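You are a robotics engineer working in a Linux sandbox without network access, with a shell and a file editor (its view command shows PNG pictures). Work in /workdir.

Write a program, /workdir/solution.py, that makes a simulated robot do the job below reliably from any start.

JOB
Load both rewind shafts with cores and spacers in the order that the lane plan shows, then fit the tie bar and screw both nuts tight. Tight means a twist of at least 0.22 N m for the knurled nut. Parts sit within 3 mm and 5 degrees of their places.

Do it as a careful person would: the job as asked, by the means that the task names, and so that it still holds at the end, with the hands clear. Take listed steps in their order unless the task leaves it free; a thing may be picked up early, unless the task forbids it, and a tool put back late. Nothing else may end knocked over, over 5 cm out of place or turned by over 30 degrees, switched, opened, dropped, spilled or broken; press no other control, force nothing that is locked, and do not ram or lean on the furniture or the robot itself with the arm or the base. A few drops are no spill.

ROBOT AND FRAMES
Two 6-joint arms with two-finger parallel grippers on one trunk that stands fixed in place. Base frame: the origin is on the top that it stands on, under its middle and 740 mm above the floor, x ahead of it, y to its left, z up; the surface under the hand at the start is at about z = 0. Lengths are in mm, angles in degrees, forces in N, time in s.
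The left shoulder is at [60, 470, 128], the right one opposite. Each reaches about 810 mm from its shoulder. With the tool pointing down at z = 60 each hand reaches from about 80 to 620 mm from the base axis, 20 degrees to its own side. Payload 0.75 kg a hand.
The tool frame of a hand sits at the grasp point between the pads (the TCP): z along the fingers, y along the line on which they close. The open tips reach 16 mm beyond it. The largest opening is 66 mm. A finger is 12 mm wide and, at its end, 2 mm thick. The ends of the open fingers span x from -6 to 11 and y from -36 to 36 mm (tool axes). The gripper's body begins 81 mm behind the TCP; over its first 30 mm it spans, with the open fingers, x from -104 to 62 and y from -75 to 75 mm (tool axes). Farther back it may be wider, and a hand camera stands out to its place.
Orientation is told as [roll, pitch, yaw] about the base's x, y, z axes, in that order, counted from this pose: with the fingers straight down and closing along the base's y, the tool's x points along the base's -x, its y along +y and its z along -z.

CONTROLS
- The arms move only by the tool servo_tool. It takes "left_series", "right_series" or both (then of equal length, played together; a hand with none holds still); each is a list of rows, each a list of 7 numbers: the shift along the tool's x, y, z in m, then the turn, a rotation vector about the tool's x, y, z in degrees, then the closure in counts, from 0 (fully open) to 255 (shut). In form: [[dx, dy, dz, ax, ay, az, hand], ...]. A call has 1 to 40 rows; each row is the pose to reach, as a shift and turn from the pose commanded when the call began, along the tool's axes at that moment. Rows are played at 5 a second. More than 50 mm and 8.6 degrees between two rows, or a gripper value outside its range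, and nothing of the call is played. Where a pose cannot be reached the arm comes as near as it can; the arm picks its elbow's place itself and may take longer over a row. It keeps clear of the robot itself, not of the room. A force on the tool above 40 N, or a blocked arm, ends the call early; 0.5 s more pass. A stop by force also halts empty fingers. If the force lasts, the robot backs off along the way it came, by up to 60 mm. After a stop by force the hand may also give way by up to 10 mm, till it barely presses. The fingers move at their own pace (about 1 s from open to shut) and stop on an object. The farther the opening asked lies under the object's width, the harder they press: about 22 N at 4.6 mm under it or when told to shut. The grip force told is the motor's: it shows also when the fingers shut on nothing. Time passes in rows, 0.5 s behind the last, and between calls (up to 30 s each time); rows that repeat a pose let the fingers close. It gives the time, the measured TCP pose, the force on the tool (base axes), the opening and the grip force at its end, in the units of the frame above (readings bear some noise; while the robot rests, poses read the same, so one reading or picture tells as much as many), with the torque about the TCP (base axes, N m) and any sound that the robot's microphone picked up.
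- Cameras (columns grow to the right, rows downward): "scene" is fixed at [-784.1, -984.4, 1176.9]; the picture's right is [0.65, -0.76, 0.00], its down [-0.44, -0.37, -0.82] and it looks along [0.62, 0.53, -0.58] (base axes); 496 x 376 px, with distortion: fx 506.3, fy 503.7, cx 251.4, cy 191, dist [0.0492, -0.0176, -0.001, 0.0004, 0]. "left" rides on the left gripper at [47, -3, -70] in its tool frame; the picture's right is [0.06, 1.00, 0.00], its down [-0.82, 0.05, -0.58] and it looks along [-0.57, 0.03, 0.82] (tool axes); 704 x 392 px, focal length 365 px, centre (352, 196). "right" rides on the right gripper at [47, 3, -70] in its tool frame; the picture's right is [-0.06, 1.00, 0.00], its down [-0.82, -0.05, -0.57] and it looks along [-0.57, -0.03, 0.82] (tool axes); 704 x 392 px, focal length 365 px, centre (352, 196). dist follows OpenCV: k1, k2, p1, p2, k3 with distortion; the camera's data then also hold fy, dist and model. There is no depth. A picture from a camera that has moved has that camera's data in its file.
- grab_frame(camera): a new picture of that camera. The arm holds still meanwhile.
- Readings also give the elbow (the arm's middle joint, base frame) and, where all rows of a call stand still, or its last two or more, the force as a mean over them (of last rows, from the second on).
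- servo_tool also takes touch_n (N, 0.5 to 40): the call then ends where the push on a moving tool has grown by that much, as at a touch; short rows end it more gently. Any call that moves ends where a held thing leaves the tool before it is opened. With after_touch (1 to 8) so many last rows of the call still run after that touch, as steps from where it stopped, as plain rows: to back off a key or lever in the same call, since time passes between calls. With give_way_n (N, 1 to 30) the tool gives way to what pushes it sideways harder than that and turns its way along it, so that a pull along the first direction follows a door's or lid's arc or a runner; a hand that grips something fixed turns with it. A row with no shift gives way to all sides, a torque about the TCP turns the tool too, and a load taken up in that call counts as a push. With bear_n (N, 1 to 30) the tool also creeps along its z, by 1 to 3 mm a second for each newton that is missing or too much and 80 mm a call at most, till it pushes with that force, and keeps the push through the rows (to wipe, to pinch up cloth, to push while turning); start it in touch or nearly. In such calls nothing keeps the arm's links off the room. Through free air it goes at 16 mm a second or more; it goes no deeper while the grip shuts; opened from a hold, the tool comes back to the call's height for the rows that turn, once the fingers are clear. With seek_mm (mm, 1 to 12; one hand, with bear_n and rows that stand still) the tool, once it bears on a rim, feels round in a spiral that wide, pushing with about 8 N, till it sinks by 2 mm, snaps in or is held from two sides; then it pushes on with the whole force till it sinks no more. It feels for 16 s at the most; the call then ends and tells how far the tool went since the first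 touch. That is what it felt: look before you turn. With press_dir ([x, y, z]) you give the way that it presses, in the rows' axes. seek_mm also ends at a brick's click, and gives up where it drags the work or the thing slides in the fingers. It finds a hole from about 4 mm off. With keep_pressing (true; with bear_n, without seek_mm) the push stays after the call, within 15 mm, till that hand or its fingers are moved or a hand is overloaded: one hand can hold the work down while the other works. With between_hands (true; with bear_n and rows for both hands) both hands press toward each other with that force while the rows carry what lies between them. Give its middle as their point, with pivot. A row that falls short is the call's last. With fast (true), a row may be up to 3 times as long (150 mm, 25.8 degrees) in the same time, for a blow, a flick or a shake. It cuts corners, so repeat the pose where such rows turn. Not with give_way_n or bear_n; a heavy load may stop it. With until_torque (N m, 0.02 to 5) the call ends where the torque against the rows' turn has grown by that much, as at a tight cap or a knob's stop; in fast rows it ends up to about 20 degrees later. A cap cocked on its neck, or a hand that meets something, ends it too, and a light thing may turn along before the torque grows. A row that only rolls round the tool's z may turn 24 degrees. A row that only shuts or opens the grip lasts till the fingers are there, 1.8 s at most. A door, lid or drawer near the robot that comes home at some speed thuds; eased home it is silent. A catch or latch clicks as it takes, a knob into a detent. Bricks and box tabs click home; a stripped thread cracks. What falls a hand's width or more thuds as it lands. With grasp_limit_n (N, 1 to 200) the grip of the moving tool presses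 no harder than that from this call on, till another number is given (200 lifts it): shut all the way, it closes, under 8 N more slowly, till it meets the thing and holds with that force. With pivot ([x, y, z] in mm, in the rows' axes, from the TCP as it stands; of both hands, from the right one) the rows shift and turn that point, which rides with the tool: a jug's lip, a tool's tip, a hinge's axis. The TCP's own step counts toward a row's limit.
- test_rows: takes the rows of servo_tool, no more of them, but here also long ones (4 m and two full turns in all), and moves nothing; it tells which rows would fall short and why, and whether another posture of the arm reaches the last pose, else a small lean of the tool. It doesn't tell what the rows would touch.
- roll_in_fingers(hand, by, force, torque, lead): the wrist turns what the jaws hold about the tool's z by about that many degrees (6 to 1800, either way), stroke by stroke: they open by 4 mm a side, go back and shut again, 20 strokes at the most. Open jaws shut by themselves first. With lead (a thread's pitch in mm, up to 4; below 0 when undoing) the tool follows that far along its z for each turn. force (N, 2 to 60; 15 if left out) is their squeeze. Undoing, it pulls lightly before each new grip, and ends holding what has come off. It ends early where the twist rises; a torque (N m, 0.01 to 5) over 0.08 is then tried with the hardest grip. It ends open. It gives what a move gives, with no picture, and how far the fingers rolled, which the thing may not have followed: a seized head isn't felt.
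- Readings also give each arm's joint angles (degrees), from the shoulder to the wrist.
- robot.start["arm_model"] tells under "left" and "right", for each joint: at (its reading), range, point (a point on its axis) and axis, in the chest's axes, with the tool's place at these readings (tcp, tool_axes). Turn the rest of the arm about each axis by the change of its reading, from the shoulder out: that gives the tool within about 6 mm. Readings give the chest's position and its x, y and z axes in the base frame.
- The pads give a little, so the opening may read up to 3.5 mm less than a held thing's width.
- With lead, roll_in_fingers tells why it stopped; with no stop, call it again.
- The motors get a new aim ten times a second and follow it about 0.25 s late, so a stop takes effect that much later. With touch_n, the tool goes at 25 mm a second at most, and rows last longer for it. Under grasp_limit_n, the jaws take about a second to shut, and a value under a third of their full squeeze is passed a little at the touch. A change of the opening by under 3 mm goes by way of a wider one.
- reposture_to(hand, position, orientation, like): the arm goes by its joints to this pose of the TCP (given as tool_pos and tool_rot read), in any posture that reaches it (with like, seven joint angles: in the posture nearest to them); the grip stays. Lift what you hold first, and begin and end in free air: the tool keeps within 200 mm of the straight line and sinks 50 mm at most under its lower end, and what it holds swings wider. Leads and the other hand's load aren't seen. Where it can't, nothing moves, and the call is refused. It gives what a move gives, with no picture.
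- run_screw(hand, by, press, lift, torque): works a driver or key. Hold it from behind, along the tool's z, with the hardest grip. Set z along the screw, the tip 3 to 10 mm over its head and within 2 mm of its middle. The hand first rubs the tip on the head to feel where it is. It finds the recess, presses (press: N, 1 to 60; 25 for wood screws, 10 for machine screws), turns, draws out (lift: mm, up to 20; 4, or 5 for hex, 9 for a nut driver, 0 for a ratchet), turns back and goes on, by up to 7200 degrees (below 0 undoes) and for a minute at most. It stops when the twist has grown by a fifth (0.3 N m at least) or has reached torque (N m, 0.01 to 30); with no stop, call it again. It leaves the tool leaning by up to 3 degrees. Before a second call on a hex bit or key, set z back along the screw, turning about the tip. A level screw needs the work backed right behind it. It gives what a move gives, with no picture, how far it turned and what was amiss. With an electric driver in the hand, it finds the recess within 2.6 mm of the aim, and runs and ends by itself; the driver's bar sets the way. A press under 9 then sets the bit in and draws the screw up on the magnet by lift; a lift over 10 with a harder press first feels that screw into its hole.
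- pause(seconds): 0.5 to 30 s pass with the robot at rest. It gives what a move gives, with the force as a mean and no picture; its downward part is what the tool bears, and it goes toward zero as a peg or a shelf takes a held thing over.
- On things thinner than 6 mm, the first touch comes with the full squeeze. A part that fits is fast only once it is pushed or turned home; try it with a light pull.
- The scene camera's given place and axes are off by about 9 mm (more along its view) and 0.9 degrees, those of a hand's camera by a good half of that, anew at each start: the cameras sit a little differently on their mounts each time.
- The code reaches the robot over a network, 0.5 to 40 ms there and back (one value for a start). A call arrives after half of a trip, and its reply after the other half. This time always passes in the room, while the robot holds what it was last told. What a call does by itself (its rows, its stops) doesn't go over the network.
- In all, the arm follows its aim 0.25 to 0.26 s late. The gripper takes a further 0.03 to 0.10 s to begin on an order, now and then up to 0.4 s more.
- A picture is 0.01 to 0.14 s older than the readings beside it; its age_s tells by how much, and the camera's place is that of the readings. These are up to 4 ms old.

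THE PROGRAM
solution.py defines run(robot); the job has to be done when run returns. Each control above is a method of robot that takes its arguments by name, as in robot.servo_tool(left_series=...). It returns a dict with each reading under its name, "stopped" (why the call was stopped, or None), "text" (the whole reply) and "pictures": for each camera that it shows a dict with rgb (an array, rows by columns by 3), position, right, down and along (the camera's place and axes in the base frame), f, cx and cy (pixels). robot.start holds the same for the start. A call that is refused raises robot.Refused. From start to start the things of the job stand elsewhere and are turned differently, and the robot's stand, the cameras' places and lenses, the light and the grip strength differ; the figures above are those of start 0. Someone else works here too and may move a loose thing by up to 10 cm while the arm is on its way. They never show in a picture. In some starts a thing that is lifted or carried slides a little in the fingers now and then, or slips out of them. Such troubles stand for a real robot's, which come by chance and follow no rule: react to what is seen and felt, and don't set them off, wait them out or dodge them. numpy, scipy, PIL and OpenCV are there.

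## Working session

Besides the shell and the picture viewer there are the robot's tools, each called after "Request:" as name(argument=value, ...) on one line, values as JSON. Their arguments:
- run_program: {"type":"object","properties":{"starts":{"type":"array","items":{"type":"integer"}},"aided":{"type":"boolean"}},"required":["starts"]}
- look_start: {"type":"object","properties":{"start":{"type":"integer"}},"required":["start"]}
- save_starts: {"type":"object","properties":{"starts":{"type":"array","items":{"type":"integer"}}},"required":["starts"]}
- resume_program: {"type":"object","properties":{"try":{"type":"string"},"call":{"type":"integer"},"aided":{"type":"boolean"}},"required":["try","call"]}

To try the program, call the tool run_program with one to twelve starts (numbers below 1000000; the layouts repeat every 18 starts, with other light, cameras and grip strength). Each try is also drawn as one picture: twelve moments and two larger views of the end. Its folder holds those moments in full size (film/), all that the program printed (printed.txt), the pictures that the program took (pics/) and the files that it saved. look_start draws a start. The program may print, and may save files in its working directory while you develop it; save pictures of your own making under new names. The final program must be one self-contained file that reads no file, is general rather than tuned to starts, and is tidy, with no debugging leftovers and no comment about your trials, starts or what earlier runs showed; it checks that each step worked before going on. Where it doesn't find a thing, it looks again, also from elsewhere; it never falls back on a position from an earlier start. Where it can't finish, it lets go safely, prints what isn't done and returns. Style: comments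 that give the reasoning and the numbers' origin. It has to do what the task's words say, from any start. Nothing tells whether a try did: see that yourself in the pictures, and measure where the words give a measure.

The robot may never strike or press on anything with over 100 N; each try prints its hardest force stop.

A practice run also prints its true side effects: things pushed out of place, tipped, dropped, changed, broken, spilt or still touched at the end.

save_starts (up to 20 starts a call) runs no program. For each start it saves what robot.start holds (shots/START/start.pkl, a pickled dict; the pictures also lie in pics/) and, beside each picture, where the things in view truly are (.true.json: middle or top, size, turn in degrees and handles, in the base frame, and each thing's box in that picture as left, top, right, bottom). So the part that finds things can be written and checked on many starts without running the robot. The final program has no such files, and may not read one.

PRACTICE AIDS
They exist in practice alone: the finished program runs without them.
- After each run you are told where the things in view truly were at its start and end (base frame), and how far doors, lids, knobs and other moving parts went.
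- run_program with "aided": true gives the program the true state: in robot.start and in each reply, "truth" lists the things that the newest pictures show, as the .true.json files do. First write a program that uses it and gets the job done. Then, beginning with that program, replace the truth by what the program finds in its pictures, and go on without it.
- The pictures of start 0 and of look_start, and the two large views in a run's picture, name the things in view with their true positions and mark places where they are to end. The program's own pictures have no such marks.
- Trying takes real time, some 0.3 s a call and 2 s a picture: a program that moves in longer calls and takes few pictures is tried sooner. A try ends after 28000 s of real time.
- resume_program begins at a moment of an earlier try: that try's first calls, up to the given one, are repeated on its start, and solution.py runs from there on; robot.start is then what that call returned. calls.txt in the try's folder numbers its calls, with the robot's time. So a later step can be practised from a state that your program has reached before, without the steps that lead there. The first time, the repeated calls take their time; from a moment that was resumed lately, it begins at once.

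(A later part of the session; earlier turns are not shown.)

```bash
cd /workdir && cat dev/build.sh && wc -l src/*.py && cat src/60_job.py
```

```text
#!/bin/bash
# build.sh dev|final [extra file]
cd /workdir
if [ "$1" = final ]; then cat src/*.py | grep -v '# DEV$' > solution.py; else cat src/*.py $2 dev/rec.py > solution.py; fi
python3 -m py_compile solution.py && wc -l solution.py
   59 src/10_head.py
  138 src/20_kin.py
  256 src/30_see.py
  250 src/40_world.py
  289 src/50_arm.py
  496 src/60_job.py
 1488 total
# ---------------------------------------------------------------------------------------------
# The job
# ---------------------------------------------------------------------------------------------

# Where the left hand looks from (x, y, z, yaw, lean); the right hand does the mirror image. The
# views cover all that an arm reaches twice over, and turn the wrist enough to show its errors.
SURVEY = ((340, 360, 290, -150, 0), (380, 180, 290, -135, 0), (320, 240, 290, -75, -12),
          (180, 270, 290, -90, -12), (290, 130, 200, -55, 20), (330, 90, 200, -100, 0),
          (200, 120, 290, -15, -12), (180, 240, 290, 0, -12), (300, 270, 250, 0, 15),
          (340, 150, 290, 70, -12), (320, 200, 290, 95, -12), (260, 510, 290, -30, -12))
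PARKED = (260, 510, 290, -30, -12)
LEANS = range(-24, 41, 4)
DETOUR_COST = 10       # of putting a part down on its way, in the units of `best_stance`
ATTEMPTS = 8
LIGHT_SQUEEZE = 7      # N; a card core gives 0.1 mm a newton, and has 1.2 mm of play on its shaft
LOWEST_PINCH = STUD_TOP_Z - 88     # any lower over a shaft, the stud would meet the palm
# Where to aim on each try at a stud. A nut or the bar finds it from under a millimetre off.
NUDGES = 0.8 * np.array([(0, 0), (0, 0), (1, 0), (-1, 0), (0, 1), (0, -1), (1, 1), (-1, -1)])
STROKE = 155           # the wrist rolls 175 degrees either way
# N m as read. The 0.22 asked are sure from ENOUGH on: friction and noise add 0.05 each.
SNUG, ENOUGH, TIGHT = 0.12, 0.32, 0.4


def grip_height(kind):
    """The pinch's height over a part's foot: deep enough to hold, and clear of the table."""
    return 4.0 if kind is HOLE else 8.0 if kind is NUT else max(kind.height - 14.0, 6.0)


def squeeze_for(kind):
    return LIGHT_SQUEEZE if kind in CORES.values() else FULL_SQUEEZE


class Job:
    def __init__(self, robot):
        self.robot = robot
        self.world = World(robot.start)
        self.arms = [Arm(robot, side, self.world) for side in SIDES]
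        self.arm = self.arms[1]                    # the one at work; the other one is parked
        self.missed = np.full(2, np.inf)           # where a part last failed to show from near by

    # ----- Looking -----

    def use(self, arm):
        if arm is not self.arm:
            self.view(*PARKED)
            arm.read(self.arm.reply)
            self.arm = arm

    def nearest_arm(self, place):
        return min(self.arms, key=lambda arm: norm(place[:2] - SHOULDER[arm.side][:2]))

    def go(self, place, axes):
        if not (self.arm.travel(place, axes) or self.arm.travel(place, axes)):
            raise Trouble(f'the {self.arm.side} arm was stopped on its way')

    def view(self, x, y, z, yaw, lean):
        own = -MIRROR[self.arm.side]
        self.go(np.array([x, own * y, z], float), hand_axes(own * yaw, lean))

    def survey(self, aside=0):
        """Pictures of the whole table; `aside` turns all views by that many degrees."""
        for arm in self.arms:
            self.use(arm)
            for x, y, z, yaw, lean in SURVEY:
                self.view(x, y, z, yaw + aside, lean)
                yield arm.shoot()

    def get_bearings(self):
        """Survey the table and read the lane plan."""
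        shots = []
        for aside in (0, 15, -15):
            shots += self.survey(aside)
            self.world.calibrate(shots)
            header = find_header(self.world, shots)
            if self.world.collars and header:
                break
        else:
            raise Trouble('the shafts or the lane plan are not to be seen')
        dbg([(t.kind.name, t.place.round(1).tolist(), len(t.sightings)) for t in self.world.things])  # DEV
        for back, aside in ((290, 0), (250, 30), (320, -30)):
            middle, yaw = header
            place = at_height(middle + turn(Z, yaw) @ (-back, aside - COLUMN_PITCH / 2, 0), 250)
            self.use(self.nearest_arm(place))
            self.go(place, hand_axes(yaw, 17))
            shots.append(self.arm.shoot())
            header = find_header(self.world, shots)
            lanes = read_lanes(shots[-1], self.world.camera(shots[-1]), *header)
            if lanes:
                return lanes
        raise Trouble('the lane plan could not be read')

    def look(self):
        return self.world.take_in(self.arm.shoot())

    def look_everywhere(self, aside):
        self.world.forget(self.world.things)
        for shot in self.survey(aside):
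            self.world.take_in(shot)

    def search(self, kind, near):
        """Look all round a place till a part of this kind shows that wasn't known."""
        known, outward = set(self.world.things), self.arm.outward(near)
        for yaw in outward + np.array([0, 35, -35, 90, -90]):
            for back, lean in ((120, -5), (190, 5)):
                place, axes = at_height(near, 270) - back * turn(Z, yaw) @ X, hand_axes(yaw, lean)
                if reachable(self.arm.joints(place, axes)) and 130 < place[0] < 470:
                    self.go(place, axes)
                    self.look()
                    break
            if any(set(part.things) - known for part in self.world.parts(kind)):
                return

    # ----- Fetching a part -----

    def plan(self, kind, goal, yaws):
        """The cheapest way, if any, to take such a part: (part, arm, yaw, lean, yaw at the goal).

        `goal` lists the places that the pinch must then reach, at one of `yaws`. The yaw at the
        goal is None where the part must first be put down nearer to it.
        """
        options = []
        for arm, lean in itertools.product(self.arms, LEANS):
            if kind is NUT:                        # the wrist will turn it, so no lean will do
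                direct = lean == 0 and arm is self.nearest_arm(goal[0])
                ways = [(0, arm.outward(goal[0]))] if direct else []
            else:
                ways = stances(arm, goal, yaws, lean, self.goal_blocks(goal[0]))
            onward, goal_yaw = min([*ways, (DETOUR_COST, None)], key=lambda way: way[0])
            for part in self.world.parts(kind):
                places = [at_height(part.place, z) for z in (grip_height(kind), LOOK_Z)]
                doubt = 2 / min(len(thing.sightings) for thing in part.things)
                ways = stances(arm, places, part.yaws, lean, self.world.blocks(but=part.things),
                               opening_for(kind))
                options += [(cost + onward + doubt, part, arm, yaw, lean, goal_yaw)
                            for cost, yaw in ways]
        for _, part, arm, yaw, lean, goal_yaw in sorted(options, key=lambda option: option[0]):
            dbg('plan', kind.name, _, part.place, arm.side, yaw, lean, goal_yaw)  # DEV
            if arm.clear_of_itself(at_height(part.place, grip_height(kind)), hand_axes(yaw, lean)):
                return part, arm, yaw, lean, goal_yaw
        return None

    def goal_blocks(self, place):
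        """What is in the way at a place on the fixture. The fingers pass the shaft under them."""
        return [block for block in self.world.blocks()
                if norm(block.place - place[:2]) > 5 or block.top == STUD_TOP_Z]

    def install(self, kind, goal, yaws, fit):
        """Fetch a part and let `fit(yaw)` fit it. If that fails, put it down and take it anew."""
        other_views = [10, -10]
        for _ in range(ATTEMPTS):
            while not (plan := self.plan(kind, goal, yaws)):
                if not other_views:
                    raise Trouble(f'no {kind.name} lies where a hand can take it')
                self.look_everywhere(other_views.pop())
            part, arm, yaw, lean, goal_yaw = plan
            self.use(arm)
            if not self.pick(part, yaw, lean):
                continue
            if goal_yaw is not None:
                self.go(at_height(goal[0], TRAVEL_Z), hand_axes(goal_yaw, lean))
                if fit(goal_yaw):
                    return
            self.search(kind, self.put_down(goal[0]))
        raise Trouble(f'the {kind.name} does not go on')

    def pick(self, part, yaw, lean):
        """Grip a part where it lies. False if it has been moved or the hand doesn't get there."""
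        arm, kind, axes = self.arm, part.kind, hand_axes(yaw, lean)
        top = kind.foot + kind.height
        self.go(looking_place(at_height(part.place, grip_height(kind)), yaw, lean), axes)
        seen = [thing for thing in self.look() if thing in part.things]
        if seen and seen[0].kind is not kind:
            return False
        # The light may hide a part from near by. If it has shown there again since, it is there.
        if not seen and norm(part.place - self.missed) > 5:
            self.missed = part.place
            dbg('NOT THERE', [(t.kind.name, t.place) for t in self.world.things[-2:]])  # DEV
            self.world.forget(part.things)
            if all(norm(other.place - part.place) > 130 for other in self.world.parts(kind)):
                self.search(kind, part.place)
            return False
        middle = at_height(np.mean([thing.place for thing in part.things], axis=0), 0)
        # A nut has to lie on the axis about which the wrist will turn it.
        point, aside = (ON_AXIS, 0.5) if kind is NUT else (PINCH, 1)
        arm.open_to(opening_for(kind))
        if not (arm.settle(middle + (top + 10) * Z, axes, point, 2, 4)
                and arm.settle(middle + grip_height(kind) * Z, axes, point, aside, 1.5)):
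            arm.open_to(WIDEST)
            return False
        self.world.forget(part.things)
        arm.grasp(kind, middle, squeeze_for(kind))
        return True

    def put_down(self, goal):
        """Put the held part on a free spot where the arm nearest to `goal` can take it upright."""
        arm, kind, blocks = self.arm, self.arm.holding, self.world.blocks()
        taker, lean = self.nearest_arm(goal), arm.grip.lean
        options = []
        for spot in itertools.product(range(130, 420, 25), range(-300, 301, 25)):
            places = [at_height(spot, z) for z in (grip_height(kind), 60)]
            ends = places[0] + np.outer((-60, 0, 60), Y) * (kind is HOLE)
            room = min(distance(block, ends).min() for block in blocks)
            if room > 40 and taker.joints(places[1], hand_axes(0))[2] > 40:
                options.append((norm(places[0] - goal) / 10 - min(room, 75), places))
        for _, places in sorted(options, key=lambda option: option[0]):
            ways = stances(arm, places, (-90, 90) if kind is HOLE else ALL_ROUND, lean, blocks)
            cost, yaw = min(ways, default=(np.inf, None))
            if cost < abs(lean) / 8 + 4 and arm.clear_of_itself(places[0], hand_axes(yaw, lean)):
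                break
        else:
            raise Trouble(f'there is no room to put the {kind.name} down')
        place = at_height(places[0], 0)
        dbg('put down', place, yaw)  # DEV
        self.go(place + 55 * Z, hand_axes(yaw, lean))
        self.line_up(yaw, place + 20 * Z, aside=3)
        self.lower(place + max(PINCH[2] + 3 - arm.foot[2], 0) * Z, 5)      # the tips may be lowest
        arm.release()
        return place

    # ----- Handling the held part -----

    def measure(self):
        """See how the part lies in the fingers now. False if it should show but doesn't."""
        arm, grip = self.arm, self.arm.grip
        camera, view = arm.errors.mount
        axes = hand_axes(-grip.skew, grip.lean).T
        off = arm.shoot().fit_part(arm.holding, (grip.centre - camera) @ view, view.T @ axes)
        if off is not None:
            arm.grip = Grip(grip.centre + axes @ off[:3], grip.lean + off[3], grip.skew + off[4])
        return off is not None or arm.holding is NUT       # a nut is lost against the dark bar

    def line_up(self, yaw, place, aside=0.6):
        """Hold the part level with its foot at a place. It may slide, so look after each move."""
        arm = self.arm
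        self.measure()
        for _ in range(4):
            axes = hand_axes(yaw - arm.grip.skew, arm.grip.lean)
            if arm.holding is NUT and place[2] > SHAFT_TOP_Z:      # the stud will level it
                axes = arm.eased(place, hand_axes(yaw), arm.foot)
            if not (reachable(arm.joints(place, axes, arm.foot), beyond=2)
                    and arm.settle(place, axes, arm.foot, aside)):
                dbg('NO LINE UP', arm.joints(place, axes, arm.foot))  # DEV
                break
            before = arm.grip
            if self.measure() and norm(np.hstack(arm.grip) - np.hstack(before)) < 1.2:
                return True
        return False

    def lower(self, place, speed):
        """Take the held part's foot to a place. Gives by how much it stays above that."""
        arm = self.arm
        arm.move(place, None, arm.foot, speed, free=False)
        dbg('lowered', place[2], arm.pose(arm.foot)[0] - place, arm.gap, [(t['centre'], t['tilt']) for t in arm.reply.get('truth', []) if norm(t['centre'] - arm.pose(arm.grip.centre)[0]) < 14])  # DEV
        return arm.pose(arm.foot)[0][2] - place[2]

    def ease_on(self, place, most):
        """Push the held part to a place. False if it sticks, or tips by over `most` degrees."""
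        level = self.arm.grip.lean
        for beyond in (4, 10):                     # the soft arm pushes with about 2 N a mm
            there = self.lower(place - beyond * Z, 3) < beyond
            if not self.measure() or abs(self.arm.grip.lean - level) > most:
                dbg('TIPPED', self.arm.grip.lean - level)  # DEV
                return False
            if there:
                return True
        return False

    # ----- Rings -----

    def load_ring(self, kind, collar, foot):
        """Put a ring on a shaft, with its foot at the height `foot`."""
        lowest = max(foot + 1.5, LOWEST_PINCH - grip_height(kind))
        goal = [at_height(collar.place, z) for z in (lowest + grip_height(kind), STUD_TOP_Z)]
        seated = None
        for attempt in range(ATTEMPTS):
            with suppress(Slipped):                # it may well have slipped onto its shaft
                if seated is None:
                    self.install(kind, goal, ALL_ROUND, partial(self.slide_on, collar, lowest))
                else:
                    self.take_off(kind, collar, 45 * (-1) ** attempt)
            last_held = self.arm.pose()[0]
            seated = self.ring_seated(kind, collar, foot)
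            if seated:
                return
            if seated is None:
                self.search(kind, last_held)
        raise Trouble(f'the {kind.name} does not come down on its shaft')

    def take_off(self, kind, collar, aside):
        """Lift off a ring that hangs askew on top of its shaft, and put it down on the table."""
        arm, top = self.arm, at_height(collar.place, SHAFT_TOP_Z)
        axes = arm.eased(top + 40 * Z, hand_axes(arm.outward(top) + aside))
        self.go(top + 40 * Z, axes)
        if (arm.settle(top + 40 * Z, axes, aside=2)
                and arm.settle(top - 20 * Z, axes, aside=3)):      # down to its lower side
            arm.grasp(kind, top - 12 * Z, FULL_SQUEEZE)
            self.lower(top + 20 * Z, 4)
            self.put_down(top)

    def slide_on(self, collar, lowest, yaw):
        """Guide the held ring down a shaft, and let go with its foot at the height `lowest`."""
        # A ring that meets the shaft's taper with its near side tips in the fingers and wedges.
        # Met with its far side, the wrist gives way. So the aim is short of the middle.
        ahead, short = turn(Z, yaw) @ X, 1.2
        for _ in range(4):
            aim = at_height(collar.place, SHAFT_TOP_Z) - short * ahead
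            if not self.line_up(yaw, aim + 8 * Z):
                break
            level = self.arm.grip
            if self.ease_on(aim - 13 * Z, 5):
                self.lower(at_height(aim, lowest), 8)
                self.arm.release()
                return True
            short += np.clip((self.arm.grip.lean - level.lean) / 8, -1.2, 1.2)
            self.lower(aim + 16 * Z, 5)
        return False

    def ring_seated(self, kind, collar, foot):
        """Whether the ring's colour reaches down to `foot`. None if it isn't on the shaft."""
        yaw = self.arm.outward(collar.place)
        self.go(at_height(collar.place, TRAVEL_Z) - 130 * turn(Z, yaw) @ X, hand_axes(yaw))
        shot = self.arm.shoot()
        self.world.take_in(shot)
        camera = self.world.camera(shot)
        near = at_height(kind.outer * unit(camera[0][:2] - collar.place), 0)
        near_side, over_far_side = (
            shot.colours_at(at_height(collar.place, 0) + points[None], *camera)[kind.colour][0]
            for points in (near + np.outer(np.arange(foot, STUD_TOP_Z), Z),
                           (SHAFT_TOP_Z + 5) * Z - turn(Z, range(-60, 61, 3)) @ near))
        dbg('SEATED', ''.join('.#'[int(v)] for v in near_side), over_far_side.mean())  # DEV
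        heights = [high for high in range(len(near_side) - 8) if near_side[high:high + 8].all()]
        if not heights:
            return None
        # The top ring can hang askew with its near side almost down. Its far side then stands up.
        askew = foot + kind.height > SHAFT_TOP_Z - 5 and over_far_side.mean() > 0.4
        return heights[0] < 9 and not askew

    # ----- The tie bar -----

    def fit_bar(self):
        plate = self.world.plate()
        goal = [at_height(plate.place, foot + grip_height(HOLE))
                for foot in (SHAFT_TOP_Z, STUD_TOP_Z + 8)]
        for _ in range(ATTEMPTS):
            with suppress(Slipped):
                self.install(HOLE, goal, (plate.yaw, plate.yaw + 180), self.lay_bar)
            if self.bar_seated():
                self.world.fitted.append(plate._replace(top=NUT_SEAT_Z, half=BAR_HALF[:2]))
                return
            self.search(HOLE, self.arm.pose()[0])
        raise Trouble('the tie bar keeps slipping')

    def lay_bar(self, yaw):
        """Lower the held bar over both studs, and let go."""
        middle = self.world.plate().place
        for nudge in NUDGES:
            aim = at_height(middle + nudge, STUD_TOP_Z)
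            if not self.line_up(yaw, aim + 8 * Z, aside=0.5):
                break
            # With one end on top of its stud, the bar tips in the fingers by about 10 degrees.
            if self.ease_on(aim - 6 * Z, 3):
                self.lower(at_height(middle, SHAFT_TOP_Z + 1), 4)
                self.arm.release()
                return True
            dbg('BAR AGAIN')  # DEV
            self.lower(aim + 18 * Z, 5)
        return False

    def bar_seated(self):
        """Whether the hand, where it has let go, sees the bar lie level on the shafts."""
        shot, plate = self.arm.shoot(), self.world.plate()
        camera, view = self.world.camera(shot)
        axes = turn(Z, bearing(view[:, 2]) + wrapped(plate.yaw - bearing(view[:, 2]), 180))
        centre = at_height(plate.place, SHAFT_TOP_Z + BAR_HALF[2])
        off = shot.fit_part(HOLE, (centre - camera) @ view, view.T @ axes)
        return off is not None and np.abs(off).max() < 4

    # ----- The nuts -----

    def screw_nut(self, collar):
        goal = [at_height(collar.place, STUD_TOP_Z)]
        for _ in range(ATTEMPTS):
            with suppress(Slipped):                # it may well have slipped onto its stud
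                self.install(NUT, goal, None, partial(self.start_nut, collar))
            last_held = self.arm.pose()[0]
            if norm(last_held[:2] - collar.place) < 30 and self.run_down(collar):
                top = NUT_SEAT_Z + NUT.foot + NUT.height
                self.world.fitted.append(Block(collar.place, NUT.outer, top))
                return self.tighten(collar)
            self.search(NUT, last_held)
        raise Trouble('the nut keeps slipping')

    def start_nut(self, collar, yaw):
        """Set the held nut on its stud, turn it till it bears a light pull, and let go."""
        arm = self.arm
        for nudge in NUDGES:
            aim = at_height(collar.place + nudge, STUD_TOP_Z)
            if not self.line_up(yaw, aim + 6 * Z):
                break
            self.lower(at_height(aim, THREAD_START_Z - 6), 3)              # a push of about 10 N
            before, rest = arm.rolled, at_height(aim, arm.pose(arm.foot)[0][2])
            runs_free = arm.roll(STROKE - before, until_torque=SNUG)       # else it is cocked
            if runs_free and self.lower(rest + 9 * Z, 3) < -4.5:
                self.lower(rest, 3)
                arm.release(opening_for(NUT))
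                return True
            dbg('NUT AGAIN')  # DEV
            arm.roll(before - 90 - arm.rolled)
            self.lower(rest + 13 * Z, 3)
        return False

    def grip_nut(self, collar, foot, squeeze):
        """Wind the open hand back and take hold of the nut on this stud."""
        arm, place = self.arm, at_height(collar.place, foot + grip_height(NUT))
        arm.roll(-STROKE - arm.rolled)
        axes = arm.eased(place, hand_axes(bearing(-arm.pose()[1][:, 0])), ON_AXIS)
        arm.settle(place, axes, ON_AXIS, 1, 2)
        arm.grasp(NUT, at_height(place, foot), squeeze)

    def run_down(self, collar):
        """Turn the nut down with a light grip till it is snug. False if the stud bears none."""
        arm, foot = self.arm, THREAD_START_Z
        for _ in range(14):
            with suppress(Slipped):
                self.grip_nut(collar, max(foot, NUT_SEAT_Z), LIGHT_SQUEEZE + 1)
                before = arm.rolled
                runs_free = arm.roll(STROKE - before, until_torque=SNUG)
                foot -= (arm.rolled - before) / 360 * THREAD_LEAD
                dbg('stroke', foot, self.arm.twist, [(t['centre'], t['tilt']) for t in self.arm.reply.get('truth', []) if 'nut' in t['name']])  # DEV
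                arm.release(opening_for(NUT))
                if not runs_free and foot < NUT_SEAT_Z + 1.5:
                    return True
            if foot == THREAD_START_Z:
                return False
        raise Trouble('the nut does not come down on the tie bar')

    def tighten(self, collar):
        """Turn on in small steps, reading the twist, and stop before the fingers slip off."""
        arm = self.arm
        for _ in range(4):
            with suppress(Slipped):
                self.grip_nut(collar, NUT_SEAT_Z, FULL_SQUEEZE)
                gap, twists = arm.gap, [0, 0]
                while np.mean(twists[-2:]) < TIGHT and arm.gap > gap - 1.5 and arm.rolled < 0:
                    arm.roll(2.5)
                    twists.append(arm.twist)
                dbg('TIGHT', np.array(twists), arm.rolled + STROKE, arm.gap - gap)  # DEV
                arm.release()
                if np.convolve(twists, (0.5, 0.5)).max() > ENOUGH:
                    return
        raise Trouble('the nut does not get tight')

    def check_nut(self, collar):
        """Try a nut once more: drawing down the bar's other end may have eased it."""
        self.use(self.nearest_arm(collar.place))
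        self.go(at_height(collar.place, STUD_TOP_Z + 12), hand_axes(self.arm.outward(collar.place)))
        self.tighten(collar)

    # ----- The whole job -----

    def steps(self, lanes):
        """The steps in the leaflet's order: the rings level by level, the bar, the nuts."""
        collars, steps = self.world.collars, []
        for level in range(max(map(len, lanes.values()))):
            for shaft, rings in lanes.items():
                if level < len(rings):
                    foot = SEAT_Z + sum(ring.height for ring in rings[:level])
                    steps.append((f'{rings[level].name} on shaft {shaft}',
                                  partial(self.load_ring, rings[level], collars[shaft], foot)))
        steps.append(('tie bar', self.fit_bar))
        steps += [(f'nut {shaft}', partial(self.screw_nut, collars[shaft])) for shaft in 'AB']
        return steps + [('last check of nut A', partial(self.check_nut, collars['A']))]

    def withdraw(self):
        """Put down what is still held, and take the hand clear."""
        with suppress(Trouble):
            if self.arm.holding:
                self.put_down(self.arm.pose()[0])
        self.arm.release()
        self.view(*PARKED)


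def run(robot):
    job = Job(robot)
    steps = [('the whole job', None)]
    try:
        steps = job.steps(job.get_bearings())
        while steps:
            dbg('STEP', steps[0][0]); pickle.dump(job_state(job), open(f'state{14 - len(steps)}.pkl', 'wb'))  # DEV
            steps[0][1]()
            steps.pop(0)
    except Exception as trouble:                   # whatever it was, the hand must let go safely
        dbg(traceback.format_exc())  # DEV
        print(f'Stopped: {trouble}. Not done: {", ".join(name for name, _ in steps)}.')
    with suppress(Trouble, robot.Refused):
        job.withdraw()
```

```bash
cd /workdir && cat src/10_head.py src/20_kin.py src/50_arm.py
```

```text
"""Load two rewind shafts by the lane plan, fit the tie bar and tighten both nuts.

The arms' readings are off by degrees, so the program first surveys the table with both hand
cameras and fits each arm's errors to the round parts that it sees. All later moves go through
that fit. Every part is looked at again just before it is gripped, measured in the fingers
before it is fitted, and checked once it has been let go.

Lengths are in mm and angles in degrees, in the base frame unless said otherwise.
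"""
import itertools
from collections import Counter, namedtuple
from contextlib import suppress
from functools import cache, partial

import cv2
import numpy as np
from numpy.linalg import norm
from scipy.ndimage import gaussian_filter1d
from scipy.optimize import least_squares
from scipy.spatial.transform import Rotation

# ---------------------------------------------------------------------------------------------
# The things of the job, as measured in the hand cameras' pictures
# ---------------------------------------------------------------------------------------------

# A round thing's outline: a tube with these radii and this height, whose foot lies at `foot`.
Round = namedtuple('Round', 'name colour outer inner height foot')
CORES = {h: Round(f'core {h} mm', 'brown', 23.5, 19.6, h, 0) for h in (15, 22, 30)}
SPACERS = {colour: Round(f'spacer {h} mm', colour, 26.0, 19.6, h, 0)
           for colour, h in (('yellow', 15), ('blue', 22), ('red', 30))}
NUT = Round('nut', 'black', 18.0, 0, 12, 5)            # the knurled head, on a 5 mm hub
COLLARS = {'A': Round('collar A', 'green', 34.0, 0, 6, 14),
           'B': Round('collar B', 'black', 34.0, 0, 6, 14)}
HOLE = Round('tie bar', 'hole', 6.0, 0, 0, 12)         # the bar is found by its two holes
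ROUNDS = [*CORES.values(), *SPACERS.values(), NUT, HOLE, *COLLARS.values()]

SHAFT_PITCH = 116.0                # between the shafts, and between the bar's holes
CHAMFER = 1.2                      # at both ends of a ring's bore
SEAT_Z, SHAFT_TOP_Z, STUD_TOP_Z = 20.0, 124.0, 147.5
PLATE_HALF, PLATE_Z = (115.0, 55.0), 14.0
BAR_HALF = np.array([84.0, 17.0, 6.0])
THREAD_LEAD = 1.5                  # M10
THREAD_START_Z, NUT_SEAT_Z = 144.5, 136.0  # a nut's foot when set on its stud, and on the bar
BOARD_LEAN = 27.0                  # the lane plan and the leaflet lean back from the upright
HEADER_WIDTH, HEADER_Z = 148.0, 29.0       # the field under the lane plan's first column
COLUMN_PITCH, PLAN_SCALE = 165.0, 1.65     # a ring is drawn 1.65 times as high as it is

X, Y, Z = np.eye(3)
ALL_ROUND = range(-180, 180, 5)


class Trouble(Exception):
    """A step did not work."""


class Slipped(Trouble):
    """The part is no longer between the fingers."""


# ---------------------------------------------------------------------------------------------
# Geometry and kinematics
# ---------------------------------------------------------------------------------------------

# Link sizes from robot.start["arm_model"]. The left arm is the right one's mirror image.
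SIDES = ('left', 'right')
MIRROR = {'left': -1, 'right': 1}
SHOULDER = {'left': np.array([60.0, 470.0, 128.0]), 'right': np.array([60.0, -470.0, 128.0])}
UPPER_ARM = np.array([59.55, 0.0, 300.0])
FOREARM, WRIST_TO_TCP = 300.0, 199.7
JOINT_LOW = np.array([-170, -95, 26, -170, 10, -168])      # some degrees inside the true ranges,
JOINT_HIGH = np.array([170, 66, 168, 170, 122, 168])       # and short of a stretched elbow
FINGERS_DOWN = np.diag([-1.0, 1.0, -1.0])


def turn(axis, degrees):
    """Matrix of a turn about a unit axis; an array of angles gives an array of matrices."""
    angle = np.radians(degrees)[..., None, None]
    cross = np.array([[0, -axis[2], axis[1]], [axis[2], 0, -axis[0]], [-axis[1], axis[0], 0]])
    return np.eye(3) + np.sin(angle) * cross + (1 - np.cos(angle)) * (cross @ cross)


def from_rotvec(degrees):
    return cv2.Rodrigues(np.radians(np.array(degrees, float)))[0]


def to_rotvec(matrix):
    return Rotation.from_matrix(matrix).as_rotvec(degrees=True)


def unit(vector):
    return vector / norm(vector, axis=-1, keepdims=True)


def bearing(vector):
    return np.degrees(np.arctan2(vector[1], vector[0]))


def wrapped(degrees, period=360):
    return (degrees + period / 2) % period - period / 2


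def at_height(place, z):
    return np.array([place[0], place[1], z], float)


def hand_axes(yaw, lean=0.0):
    """Tool axes with the camera looking toward `yaw` and the fingers leaning that way."""
    return turn(Z, yaw) @ turn(Y, -lean) @ FINGERS_DOWN


def link_frames(side, q):
    """Places of the elbow and the wrist, and the axes after each joint, for angles (..., 6)."""
    m = MIRROR[side]
    frames = [np.eye(3)]
    for i, axis in enumerate((m * Z, Y, Y, m * Z, Y, m * Z)):
        frames.append(frames[-1] @ turn(axis, q[..., i]))
    elbow = SHOULDER[side] + frames[2] @ UPPER_ARM
    return elbow, elbow + FOREARM * frames[3][..., 2], frames[1:]


def forward(side, q):
    """The TCP's place and axes as the robot reads them."""
    _, wrist, frames = link_frames(side, q)
    return wrist + WRIST_TO_TCP * frames[5][..., 2], frames[5]


def inverse(side, place, axes):
    """Joint angles for a pose as read, elbow up. Out of reach, the arm comes out stretched."""
    m = MIRROR[side]
    wrist = place - WRIST_TO_TCP * axes[:, 2] - SHOULDER[side]
    span, upper = norm(wrist), norm(UPPER_ARM)
    crank = np.degrees(np.arctan2(UPPER_ARM[0], UPPER_ARM[2]))
    bend, lift = np.degrees(np.arccos(np.clip(
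        [(span ** 2 - upper ** 2 - FOREARM ** 2) / (2 * upper * FOREARM),
         (span ** 2 + upper ** 2 - FOREARM ** 2) / (2 * upper * span)], -1, 1)))
    waist = bearing(wrist)
    shoulder = np.degrees(np.arctan2(norm(wrist[:2]), wrist[2])) - lift - crank
    elbow = bend + crank
    rest = (turn(Z, waist) @ turn(Y, shoulder + elbow)).T @ axes
    return np.array([m * waist, shoulder, elbow, m * bearing(rest[:, 2]),
                     np.degrees(np.arccos(np.clip(rest[2, 2], -1, 1))),
                     m * bearing([-rest[2, 0], rest[2, 1]])])


def reachable(q, beyond=0):
    return bool(np.all((q >= JOINT_LOW - beyond) & (q <= JOINT_HIGH + beyond)))


class ArmErrors:
    """How an arm and its camera truly stand against their readings; `World.adjust` fits it."""

    # Expected size of each value: the joints' zeros (the wrist's give the 2 to 6 degrees that
    # the task tells of), their sag per 100 mm of the hand's lever, the stand's shift and tilt,
    # and the camera's shift and turn on its mount.
    SPREAD = np.array([0.6, 0.4, 0.6, 2.5, 2.5, 2.5, 0.03, 0.08, 0.2, 0.2,
                       5, 3, 1, 0.3, 0.3, 3.5, 3.5, 5.5, 0.4, 0.4, 0.4])

    def __init__(self, side, camera_place, camera_axes, values=None):
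        self.side, self.given_mount = side, (camera_place, camera_axes)
        self.values = np.zeros(len(self.SPREAD)) if values is None else values
        self.zeros, self.sag, self.shift, tilt, moved, turned = np.split(
            self.values, [6, 10, 13, 15, 18])
        self.tilt = from_rotvec([*tilt, 0])
        self.mount = camera_place + moved, from_rotvec(turned) @ camera_axes   # tool frame

    def changed(self, step):
        return ArmErrors(self.side, *self.given_mount, self.values + step)

    def joint_errors(self, q):
        elbow, wrist, frames = link_frames(self.side, q)
        hand = wrist + 85 * frames[5][..., 2]               # about the hand's centre of mass
        joints = ((SHOULDER[self.side], frames[1][..., 1], 400), (elbow, frames[2][..., 1], 280),
                  (wrist, frames[3][..., 2], 0), (wrist, frames[4][..., 1], 0))
        errors = np.zeros(np.shape(q)) + self.zeros
        for i, (point, axis, usual) in enumerate(joints):
            arm = hand - point
            lever = arm[..., 0] * axis[..., 1] - arm[..., 1] * axis[..., 0]
            errors[..., i + 1] += self.sag[i] * (lever - usual) / 100
        return errors

    def tool(self, q):
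        """The TCP's true place and axes at these joint readings."""
        place, axes = forward(self.side, q + self.joint_errors(q))
        foot = SHOULDER[self.side]
        return foot + self.shift + (place - foot) @ self.tilt.T, self.tilt @ axes

    def camera(self, q):
        place, axes = self.tool(q)
        return place + axes @ self.mount[0], axes @ self.mount[1]

    def joints(self, place, axes):
        """The joint readings at which the TCP truly has this pose."""
        foot = SHOULDER[self.side]
        q = inverse(self.side, foot + (place - foot - self.shift) @ self.tilt, self.tilt.T @ axes)
        return q - self.joint_errors(q - self.zeros)


# ---------------------------------------------------------------------------------------------
# Moving an arm
# ---------------------------------------------------------------------------------------------

OPEN, SHUT, WIDEST, FULL_SQUEEZE = 0, 255, 66.0, 200
PINCH = np.array([3.5, 0.0, 15.0])     # the fingers toe in, so they grip here, at their tips
ON_AXIS = PINCH * Z                    # beside it, on the axis about which the wrist rolls
LOOK_Z = 42.0
TRAVEL_Z = 195.0                       # the tallest ring then hangs 28 mm over the studs


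def grip_width(kind):
    return 2 * (BAR_HALF[1] if kind is HOLE else kind.outer)


def opening_for(kind):
    """7 mm of air on each side of the part, which is all that the widest one leaves."""
    return grip_width(kind) + 14


def centre_height(kind):
    return BAR_HALF[2] if kind is HOLE else kind.foot + kind.height / 2


def joint_lag(side, q, heading=0):
    """By how much the joints come to rest off their commands, as the readings show it.

    They hang under the arm's weight, and friction holds them back against the way they last
    went. At the shoulder both grow with the reach, to a centimetre at the hand.
    """
    reach = norm((link_frames(side, q)[1] - SHOULDER[side])[:2]) / 100
    hang = np.array([0, 0.36 * reach - 0.3, 0.55, 0, -0.15, 0])
    return hang - heading * np.array([0.13, 0.2 * reach + 0.15, 0.4, 0.1, 0.18, 0.18])


class Arm:
    """One arm, moved by joint angles, with its sag and friction allowed for."""

    def __init__(self, robot, side, world):
        self.robot, self.side, self.world = robot, side, world
        self.heading = np.zeros(6)         # which way each joint last went, from -1 to 1
        self.extra_lag = np.zeros(6)       # what the last free moves showed beyond `joint_lag`
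        self.doubt = 0.0                   # 1 when a stop has just left the command unknown
        self.closure, self.holding, self.grip = OPEN, None, None
        self.read(robot.start)
        self.command = self.q - joint_lag(side, self.q)

    def read(self, reply):
        self.reply = reply
        self.q = inverse(self.side, *read_pose(reply, self.side))
        self.gap = reply[f'{self.side}_finger_gap']

    @property
    def errors(self):
        return self.world.errors[self.side]

    def pose(self, point=PINCH):
        """Where this point of the tool truly is, and the tool's axes."""
        place, axes = self.errors.tool(self.q)
        return place + axes @ point, axes

    @property
    def foot(self):
        """The middle of the held part's underside, in the tool's frame."""
        return self.grip.centre - centre_height(self.holding) * Z @ hand_axes(0, self.grip.lean)

    def outward(self, place):
        return bearing(place[:2] - SHOULDER[self.side][:2])

    def joints(self, place, axes, point=PINCH):
        return self.errors.joints(place - axes @ point, axes)

    def send(self, rows, command, **options):
        """Play rows that lead to this joint command. False if the call ended early."""
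        rows = [[*map(float, row), self.closure] for row in rows]
        self.read(self.robot.servo_tool(**{f'{self.side}_series': rows}, **options))
        whole = not self.reply['stopped'] and 'out of reach' not in self.reply['text']
        if not whole: dbg('STOPPED', [l for l in self.reply['text'].split('\n') if not l.startswith(('left_', 'right_', 'chest', 'time')) and 'joints allow' not in l])  # DEV
        self.command = np.array(command)
        if not whole:
            self.command, self.doubt = self.q - joint_lag(self.side, self.q) - self.extra_lag, 1.0
        # The pads give, so the opening may read 3.5 mm under the part's width.
        if self.holding and not -5.5 < self.gap - grip_width(self.holding) < 2:
            dbg('SLIPPED', self.holding.name, self.gap, self.pose()[0])  # DEV
            self.release()
            raise Slipped('a part slipped out of the fingers')
        return whole

    def rows(self, commands):
        """Joint commands as shifts and turns from the pose commanded now."""
        place, axes = forward(self.side, self.command)
        places, turns = forward(self.side, np.array(commands))
        return np.c_[(places - place) @ axes / 1000, to_rotvec(axes.T @ turns)]

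    def follow(self, path, speed=35.0, free=True):
        """Go through these joint angles at `speed` mm a row. False if it was stopped."""
        stops, last = [self.command], self.q
        for q in path:
            self.heading = np.clip(self.heading + (q - last) / 0.04, -1, 1)
            stops.append(q - joint_lag(self.side, q, self.heading) - self.extra_lag)
            last = q
        stops = np.clip(stops, JOINT_LOW - 6, JOINT_HIGH + 3)
        places, turns = forward(self.side, stops)
        angles = norm(to_rotvec(turns[:-1].transpose(0, 2, 1) @ turns[1:]), axis=1)
        # A row may turn 8.6 degrees. The last rows are short, so that nothing overshoots.
        cost = np.r_[0, np.cumsum(np.maximum(norm(np.diff(places, axis=0), axis=1) / speed,
                                             angles / 7.5) + 1e-6)]
        steps = np.r_[np.ones(int(cost[-1])), 0.7, 0.35, 0.1, 0]
        marks = np.cumsum(steps) / steps.sum() * cost[-1]
        rows = np.array([np.interp(marks, cost, column) for column in stops.T]).T
        # 22 rows keep a call's rotation vectors under half a turn.
        for part in np.array_split(rows, -(-len(rows) // 22)):
            if not self.send(self.rows(part), part[-1]):
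                return False
        if free:
            self.command += 0.6 * self.doubt * (self.q - last)
            self.extra_lag += 0.6 * (1 - self.doubt) * (self.q - last)
            self.doubt *= 0.8
        return True

    def line(self, start, end, point=PINCH):
        """Joint angles along the straight line between two poses, every 5 mm or 3 degrees."""
        turned = to_rotvec(end[1] @ start[1].T)
        count = int(max(norm(end[0] - start[0]) / 5, norm(turned) / 3)) + 2
        return [self.joints(start[0] + share * (end[0] - start[0]),
                            from_rotvec(share * turned) @ start[1], point)
                for share in np.linspace(0, 1, count)[1:]]

    def move(self, place, axes=None, point=PINCH, speed=25.0, free=True):
        """Bring a point of the tool straight to a place; with no axes the hand doesn't turn."""
        start = self.pose(point)
        end = place, start[1] if axes is None else axes
        return self.follow(self.line(start, end, point), speed, free)

    def eased(self, place, axes, point=PINCH, elbow=28):
        """These axes, leaning outward as far as it takes to keep the elbow's angle at a place."""
        across = unit(np.cross(place - SHOULDER[self.side], Z))
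        for _ in range(80):
            if self.joints(place, axes, point)[2] < elbow:
                axes = turn(across, 0.5) @ axes
        return axes

    def aloft(self, place, axes):
        """This pose at travelling height."""
        place = at_height(place, max(place[2], TRAVEL_Z))
        return place, self.eased(place, axes, elbow=35)

    def travel(self, place, axes):
        """Go up, over the shafts and straight down to a pose. False if it was stopped."""
        start, over = self.aloft(*self.pose()), self.aloft(place, axes)
        path, end = self.line(self.pose(), start), self.joints(*over)
        for q in np.linspace(path[-1], end, int(np.abs(end - path[-1]).max() / 3) + 2)[1:]:
            tcp, turned = self.errors.tool(q)
            dip = max(TRAVEL_Z - (tcp + turned @ PINCH)[2], 0)
            path.append(self.errors.joints(tcp + dip * Z, turned))
        axes = self.eased(place, axes, elbow=JOINT_LOW[2])
        return self.follow(path) and (place[2] >= TRAVEL_Z or self.move(place, axes))

    def settle(self, place, axes, point=PINCH, aside=0.5, above=3.0):
        """Bring a point of the tool to a place, to within `aside` sideways and `above` in height.

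        The shoulder sticks most, so where a slight tilt of the hand will do, it is left alone.
        """
        def misses(q):
            tcp, turned = self.errors.tool(q)
            return (np.r_[tcp + turned @ point - place, to_rotvec(turned @ axes.T)]
                    / (aside, aside, above, 1, 1, aside))

        lag_before, too_high = self.extra_lag.copy(), 0
        for n in range(14):
            now = misses(self.q)
            dbg('  settle', n, now * (aside, aside, above, 1, 1, aside), self.extra_lag, self.q[2].round())  # DEV
            if max(norm(now[:2]), *abs(now)) < max(1, n / 4):      # ask less of joints that stick
                return True
            too_high = too_high + 1 if n and now[2] * above > 6.5 else 0
            if too_high == 2:                      # it rests on something: don't press
                self.extra_lag = lag_before
                return False
            free = np.delete(np.eye(6), 1, axis=0) / 10
            slopes = np.column_stack([misses(self.q + step) - now for step in free])
            q = self.q - np.linalg.lstsq(slopes, now, rcond=None)[0] @ free
            if not (self.follow([q]) if abs(misses(q)).max() < 0.7 and abs(q - self.q).max() < 1.5
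                    else self.move(place, axes, point, speed=15)):
                return False
        return False

    @property
    def rolled(self):
        """The last joint's angle, clockwise when the fingers point down."""
        return MIRROR[self.side] * self.q[5]

    @property
    def twist(self):
        """The torque with which the hand turns what it holds clockwise, in N m."""
        return -np.dot(self.reply[f'{self.side}_moment'], forward(self.side, self.q)[1][:, 2])

    def roll(self, by, step=24.0, **options):
        """Turn the last joint alone, `step` degrees a row. False if it was stopped."""
        rows = np.linspace(0, by * np.eye(6)[5], int(abs(by) / step) + 2)[1:]
        self.heading[5] = np.sign(MIRROR[self.side] * by)
        return self.send(rows, self.command + MIRROR[self.side] * rows[-1], **options)

    def grasp(self, kind, foot, squeeze):
        """Shut on a part whose foot is at this place. That takes up to two seconds."""
        self.closure, self.holding = SHUT, kind
        self.send(np.zeros((8, 6)), self.command, grasp_limit_n=squeeze)
        tcp, axes = self.pose(np.zeros(3))
        centre = (foot + centre_height(kind) * Z - tcp) @ axes
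        dbg('gripped', self.gap, self.reply[f'{self.side}_grip_force'], centre)  # DEV
        self.grip = Grip(centre * (1, 0, 1), np.degrees(np.arctan2(-axes[2, 0], -axes[2, 2])))

    def open_to(self, opening):
        """The fingers take this opening during the next move."""
        self.closure, self.holding = round(SHUT * (1 - opening / WIDEST)), None

    def release(self, opening=WIDEST):
        self.open_to(opening)
        self.send(np.zeros((6, 6)), self.command)

    def clear_of_itself(self, place, axes):
        """Whether the robot will let the pinch come here, with 6 mm to spare toward its base."""
        q = self.joints(place + 6 * unit(at_height(SHOULDER[self.side] - place, 0)), axes)
        rows = [[*row, self.closure] for row in self.rows([q]).tolist()]
        return "robot's body" not in self.robot.test_rows(**{f'{self.side}_series': rows})['text']

    def shoot(self):
        pictures = self.robot.grab_frame(camera=self.side)['pictures']
        return Shot(self.side, self.q, pictures[self.side])


def read_pose(reply, side):
    angles = Rotation.from_euler('xyz', reply[f'{side}_tool_rot'], degrees=True)
    return np.array(reply[f'{side}_tool_pos']), angles.as_matrix() @ FINGERS_DOWN


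# ---------------------------------------------------------------------------------------------
# Choosing how a hand stands
# ---------------------------------------------------------------------------------------------

@cache
def hand_points(opening):
    """Points all over the hand, from the pinch, in the tool's axes."""
    points = []
    for low, high in (((-22, -75, -111), (22, 75, -81)),        # the fingers' rail
                      ((-33, -40, -200), (33, 40, -81)),        # the motor and the wrist
                      ((-104, -21, -140), (-33, 21, -100)),     # the bracket in front
                      ((33, -10, -90), (62, 10, -68))):         # the camera
        points += itertools.product(*(np.linspace(a, b, int((b - a) / 16) + 2)
                                      for a, b in zip(low, high)))
    for z in np.linspace(-80, 16, 9):                           # the fingers taper to their tips
        back, front, thick = (np.interp(z, (-40, 16), ends)
                              for ends in ((-25, -3), (25, 10), (24, 3)))
        faces = opening / 2 + np.array([0, thick])
        points += itertools.product(np.linspace(back, front, 3), [*faces, *-faces], [z])
    return np.array(points) - PINCH


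def looking_place(place, yaw, lean):
    """Where the pinch waits for a last look: over all parts, and back so that all of it shows."""
    back = 8 + (LOOK_Z - place[2]) * np.tan(np.radians(lean))
    return at_height(place, LOOK_Z) - back * turn(Z, yaw) @ X


def stances(arm, places, yaws, lean, blocks, opening=WIDEST):
    """Costs and yaws, best first, with which the pinch reaches these places (the lowest first)."""
    # The boards stand at least 50 mm behind any part, and lean away from it.
    board_x = max(places[0][0] + 48, 470)
    blocks = [block for block in blocks if distance(block, at_height(places[0], 0)) < 220]
    found = []
    for yaw in yaws:
        axes = hand_axes(yaw, lean)
        postures = [arm.joints(place, axes) for place in places]
        if not all(map(reachable, postures)):
            continue
        points = places[0] + hand_points(opening) @ axes.T
        if places[0][2] < LOOK_Z:
            looking = looking_place(places[0], yaw, lean) + hand_points(WIDEST) @ axes.T
            points = np.vstack([points, looking])
        before_boards = ([board_x, 0, 0] - points) @ turn(Y, BOARD_LEAN)[:, 0]
        room = np.min([before_boards, *(distance(block, points) for block in blocks)])
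        _, _, elbow, twist, pitch, roll = postures[-1]
        if room > 2:
            # An upright hand, joints far from their ends and 22 mm of room cost nothing.
            cost = (abs(lean) / 8 + max(55 - elbow, 0) / 8 + abs(twist) / 30 + (roll / 120) ** 2
                    + max(pitch - 112, 30 - pitch, 0) / 5 + max(22 - room, 0) ** 3 / 600)
            found.append((cost, yaw))
    return sorted(found)
```

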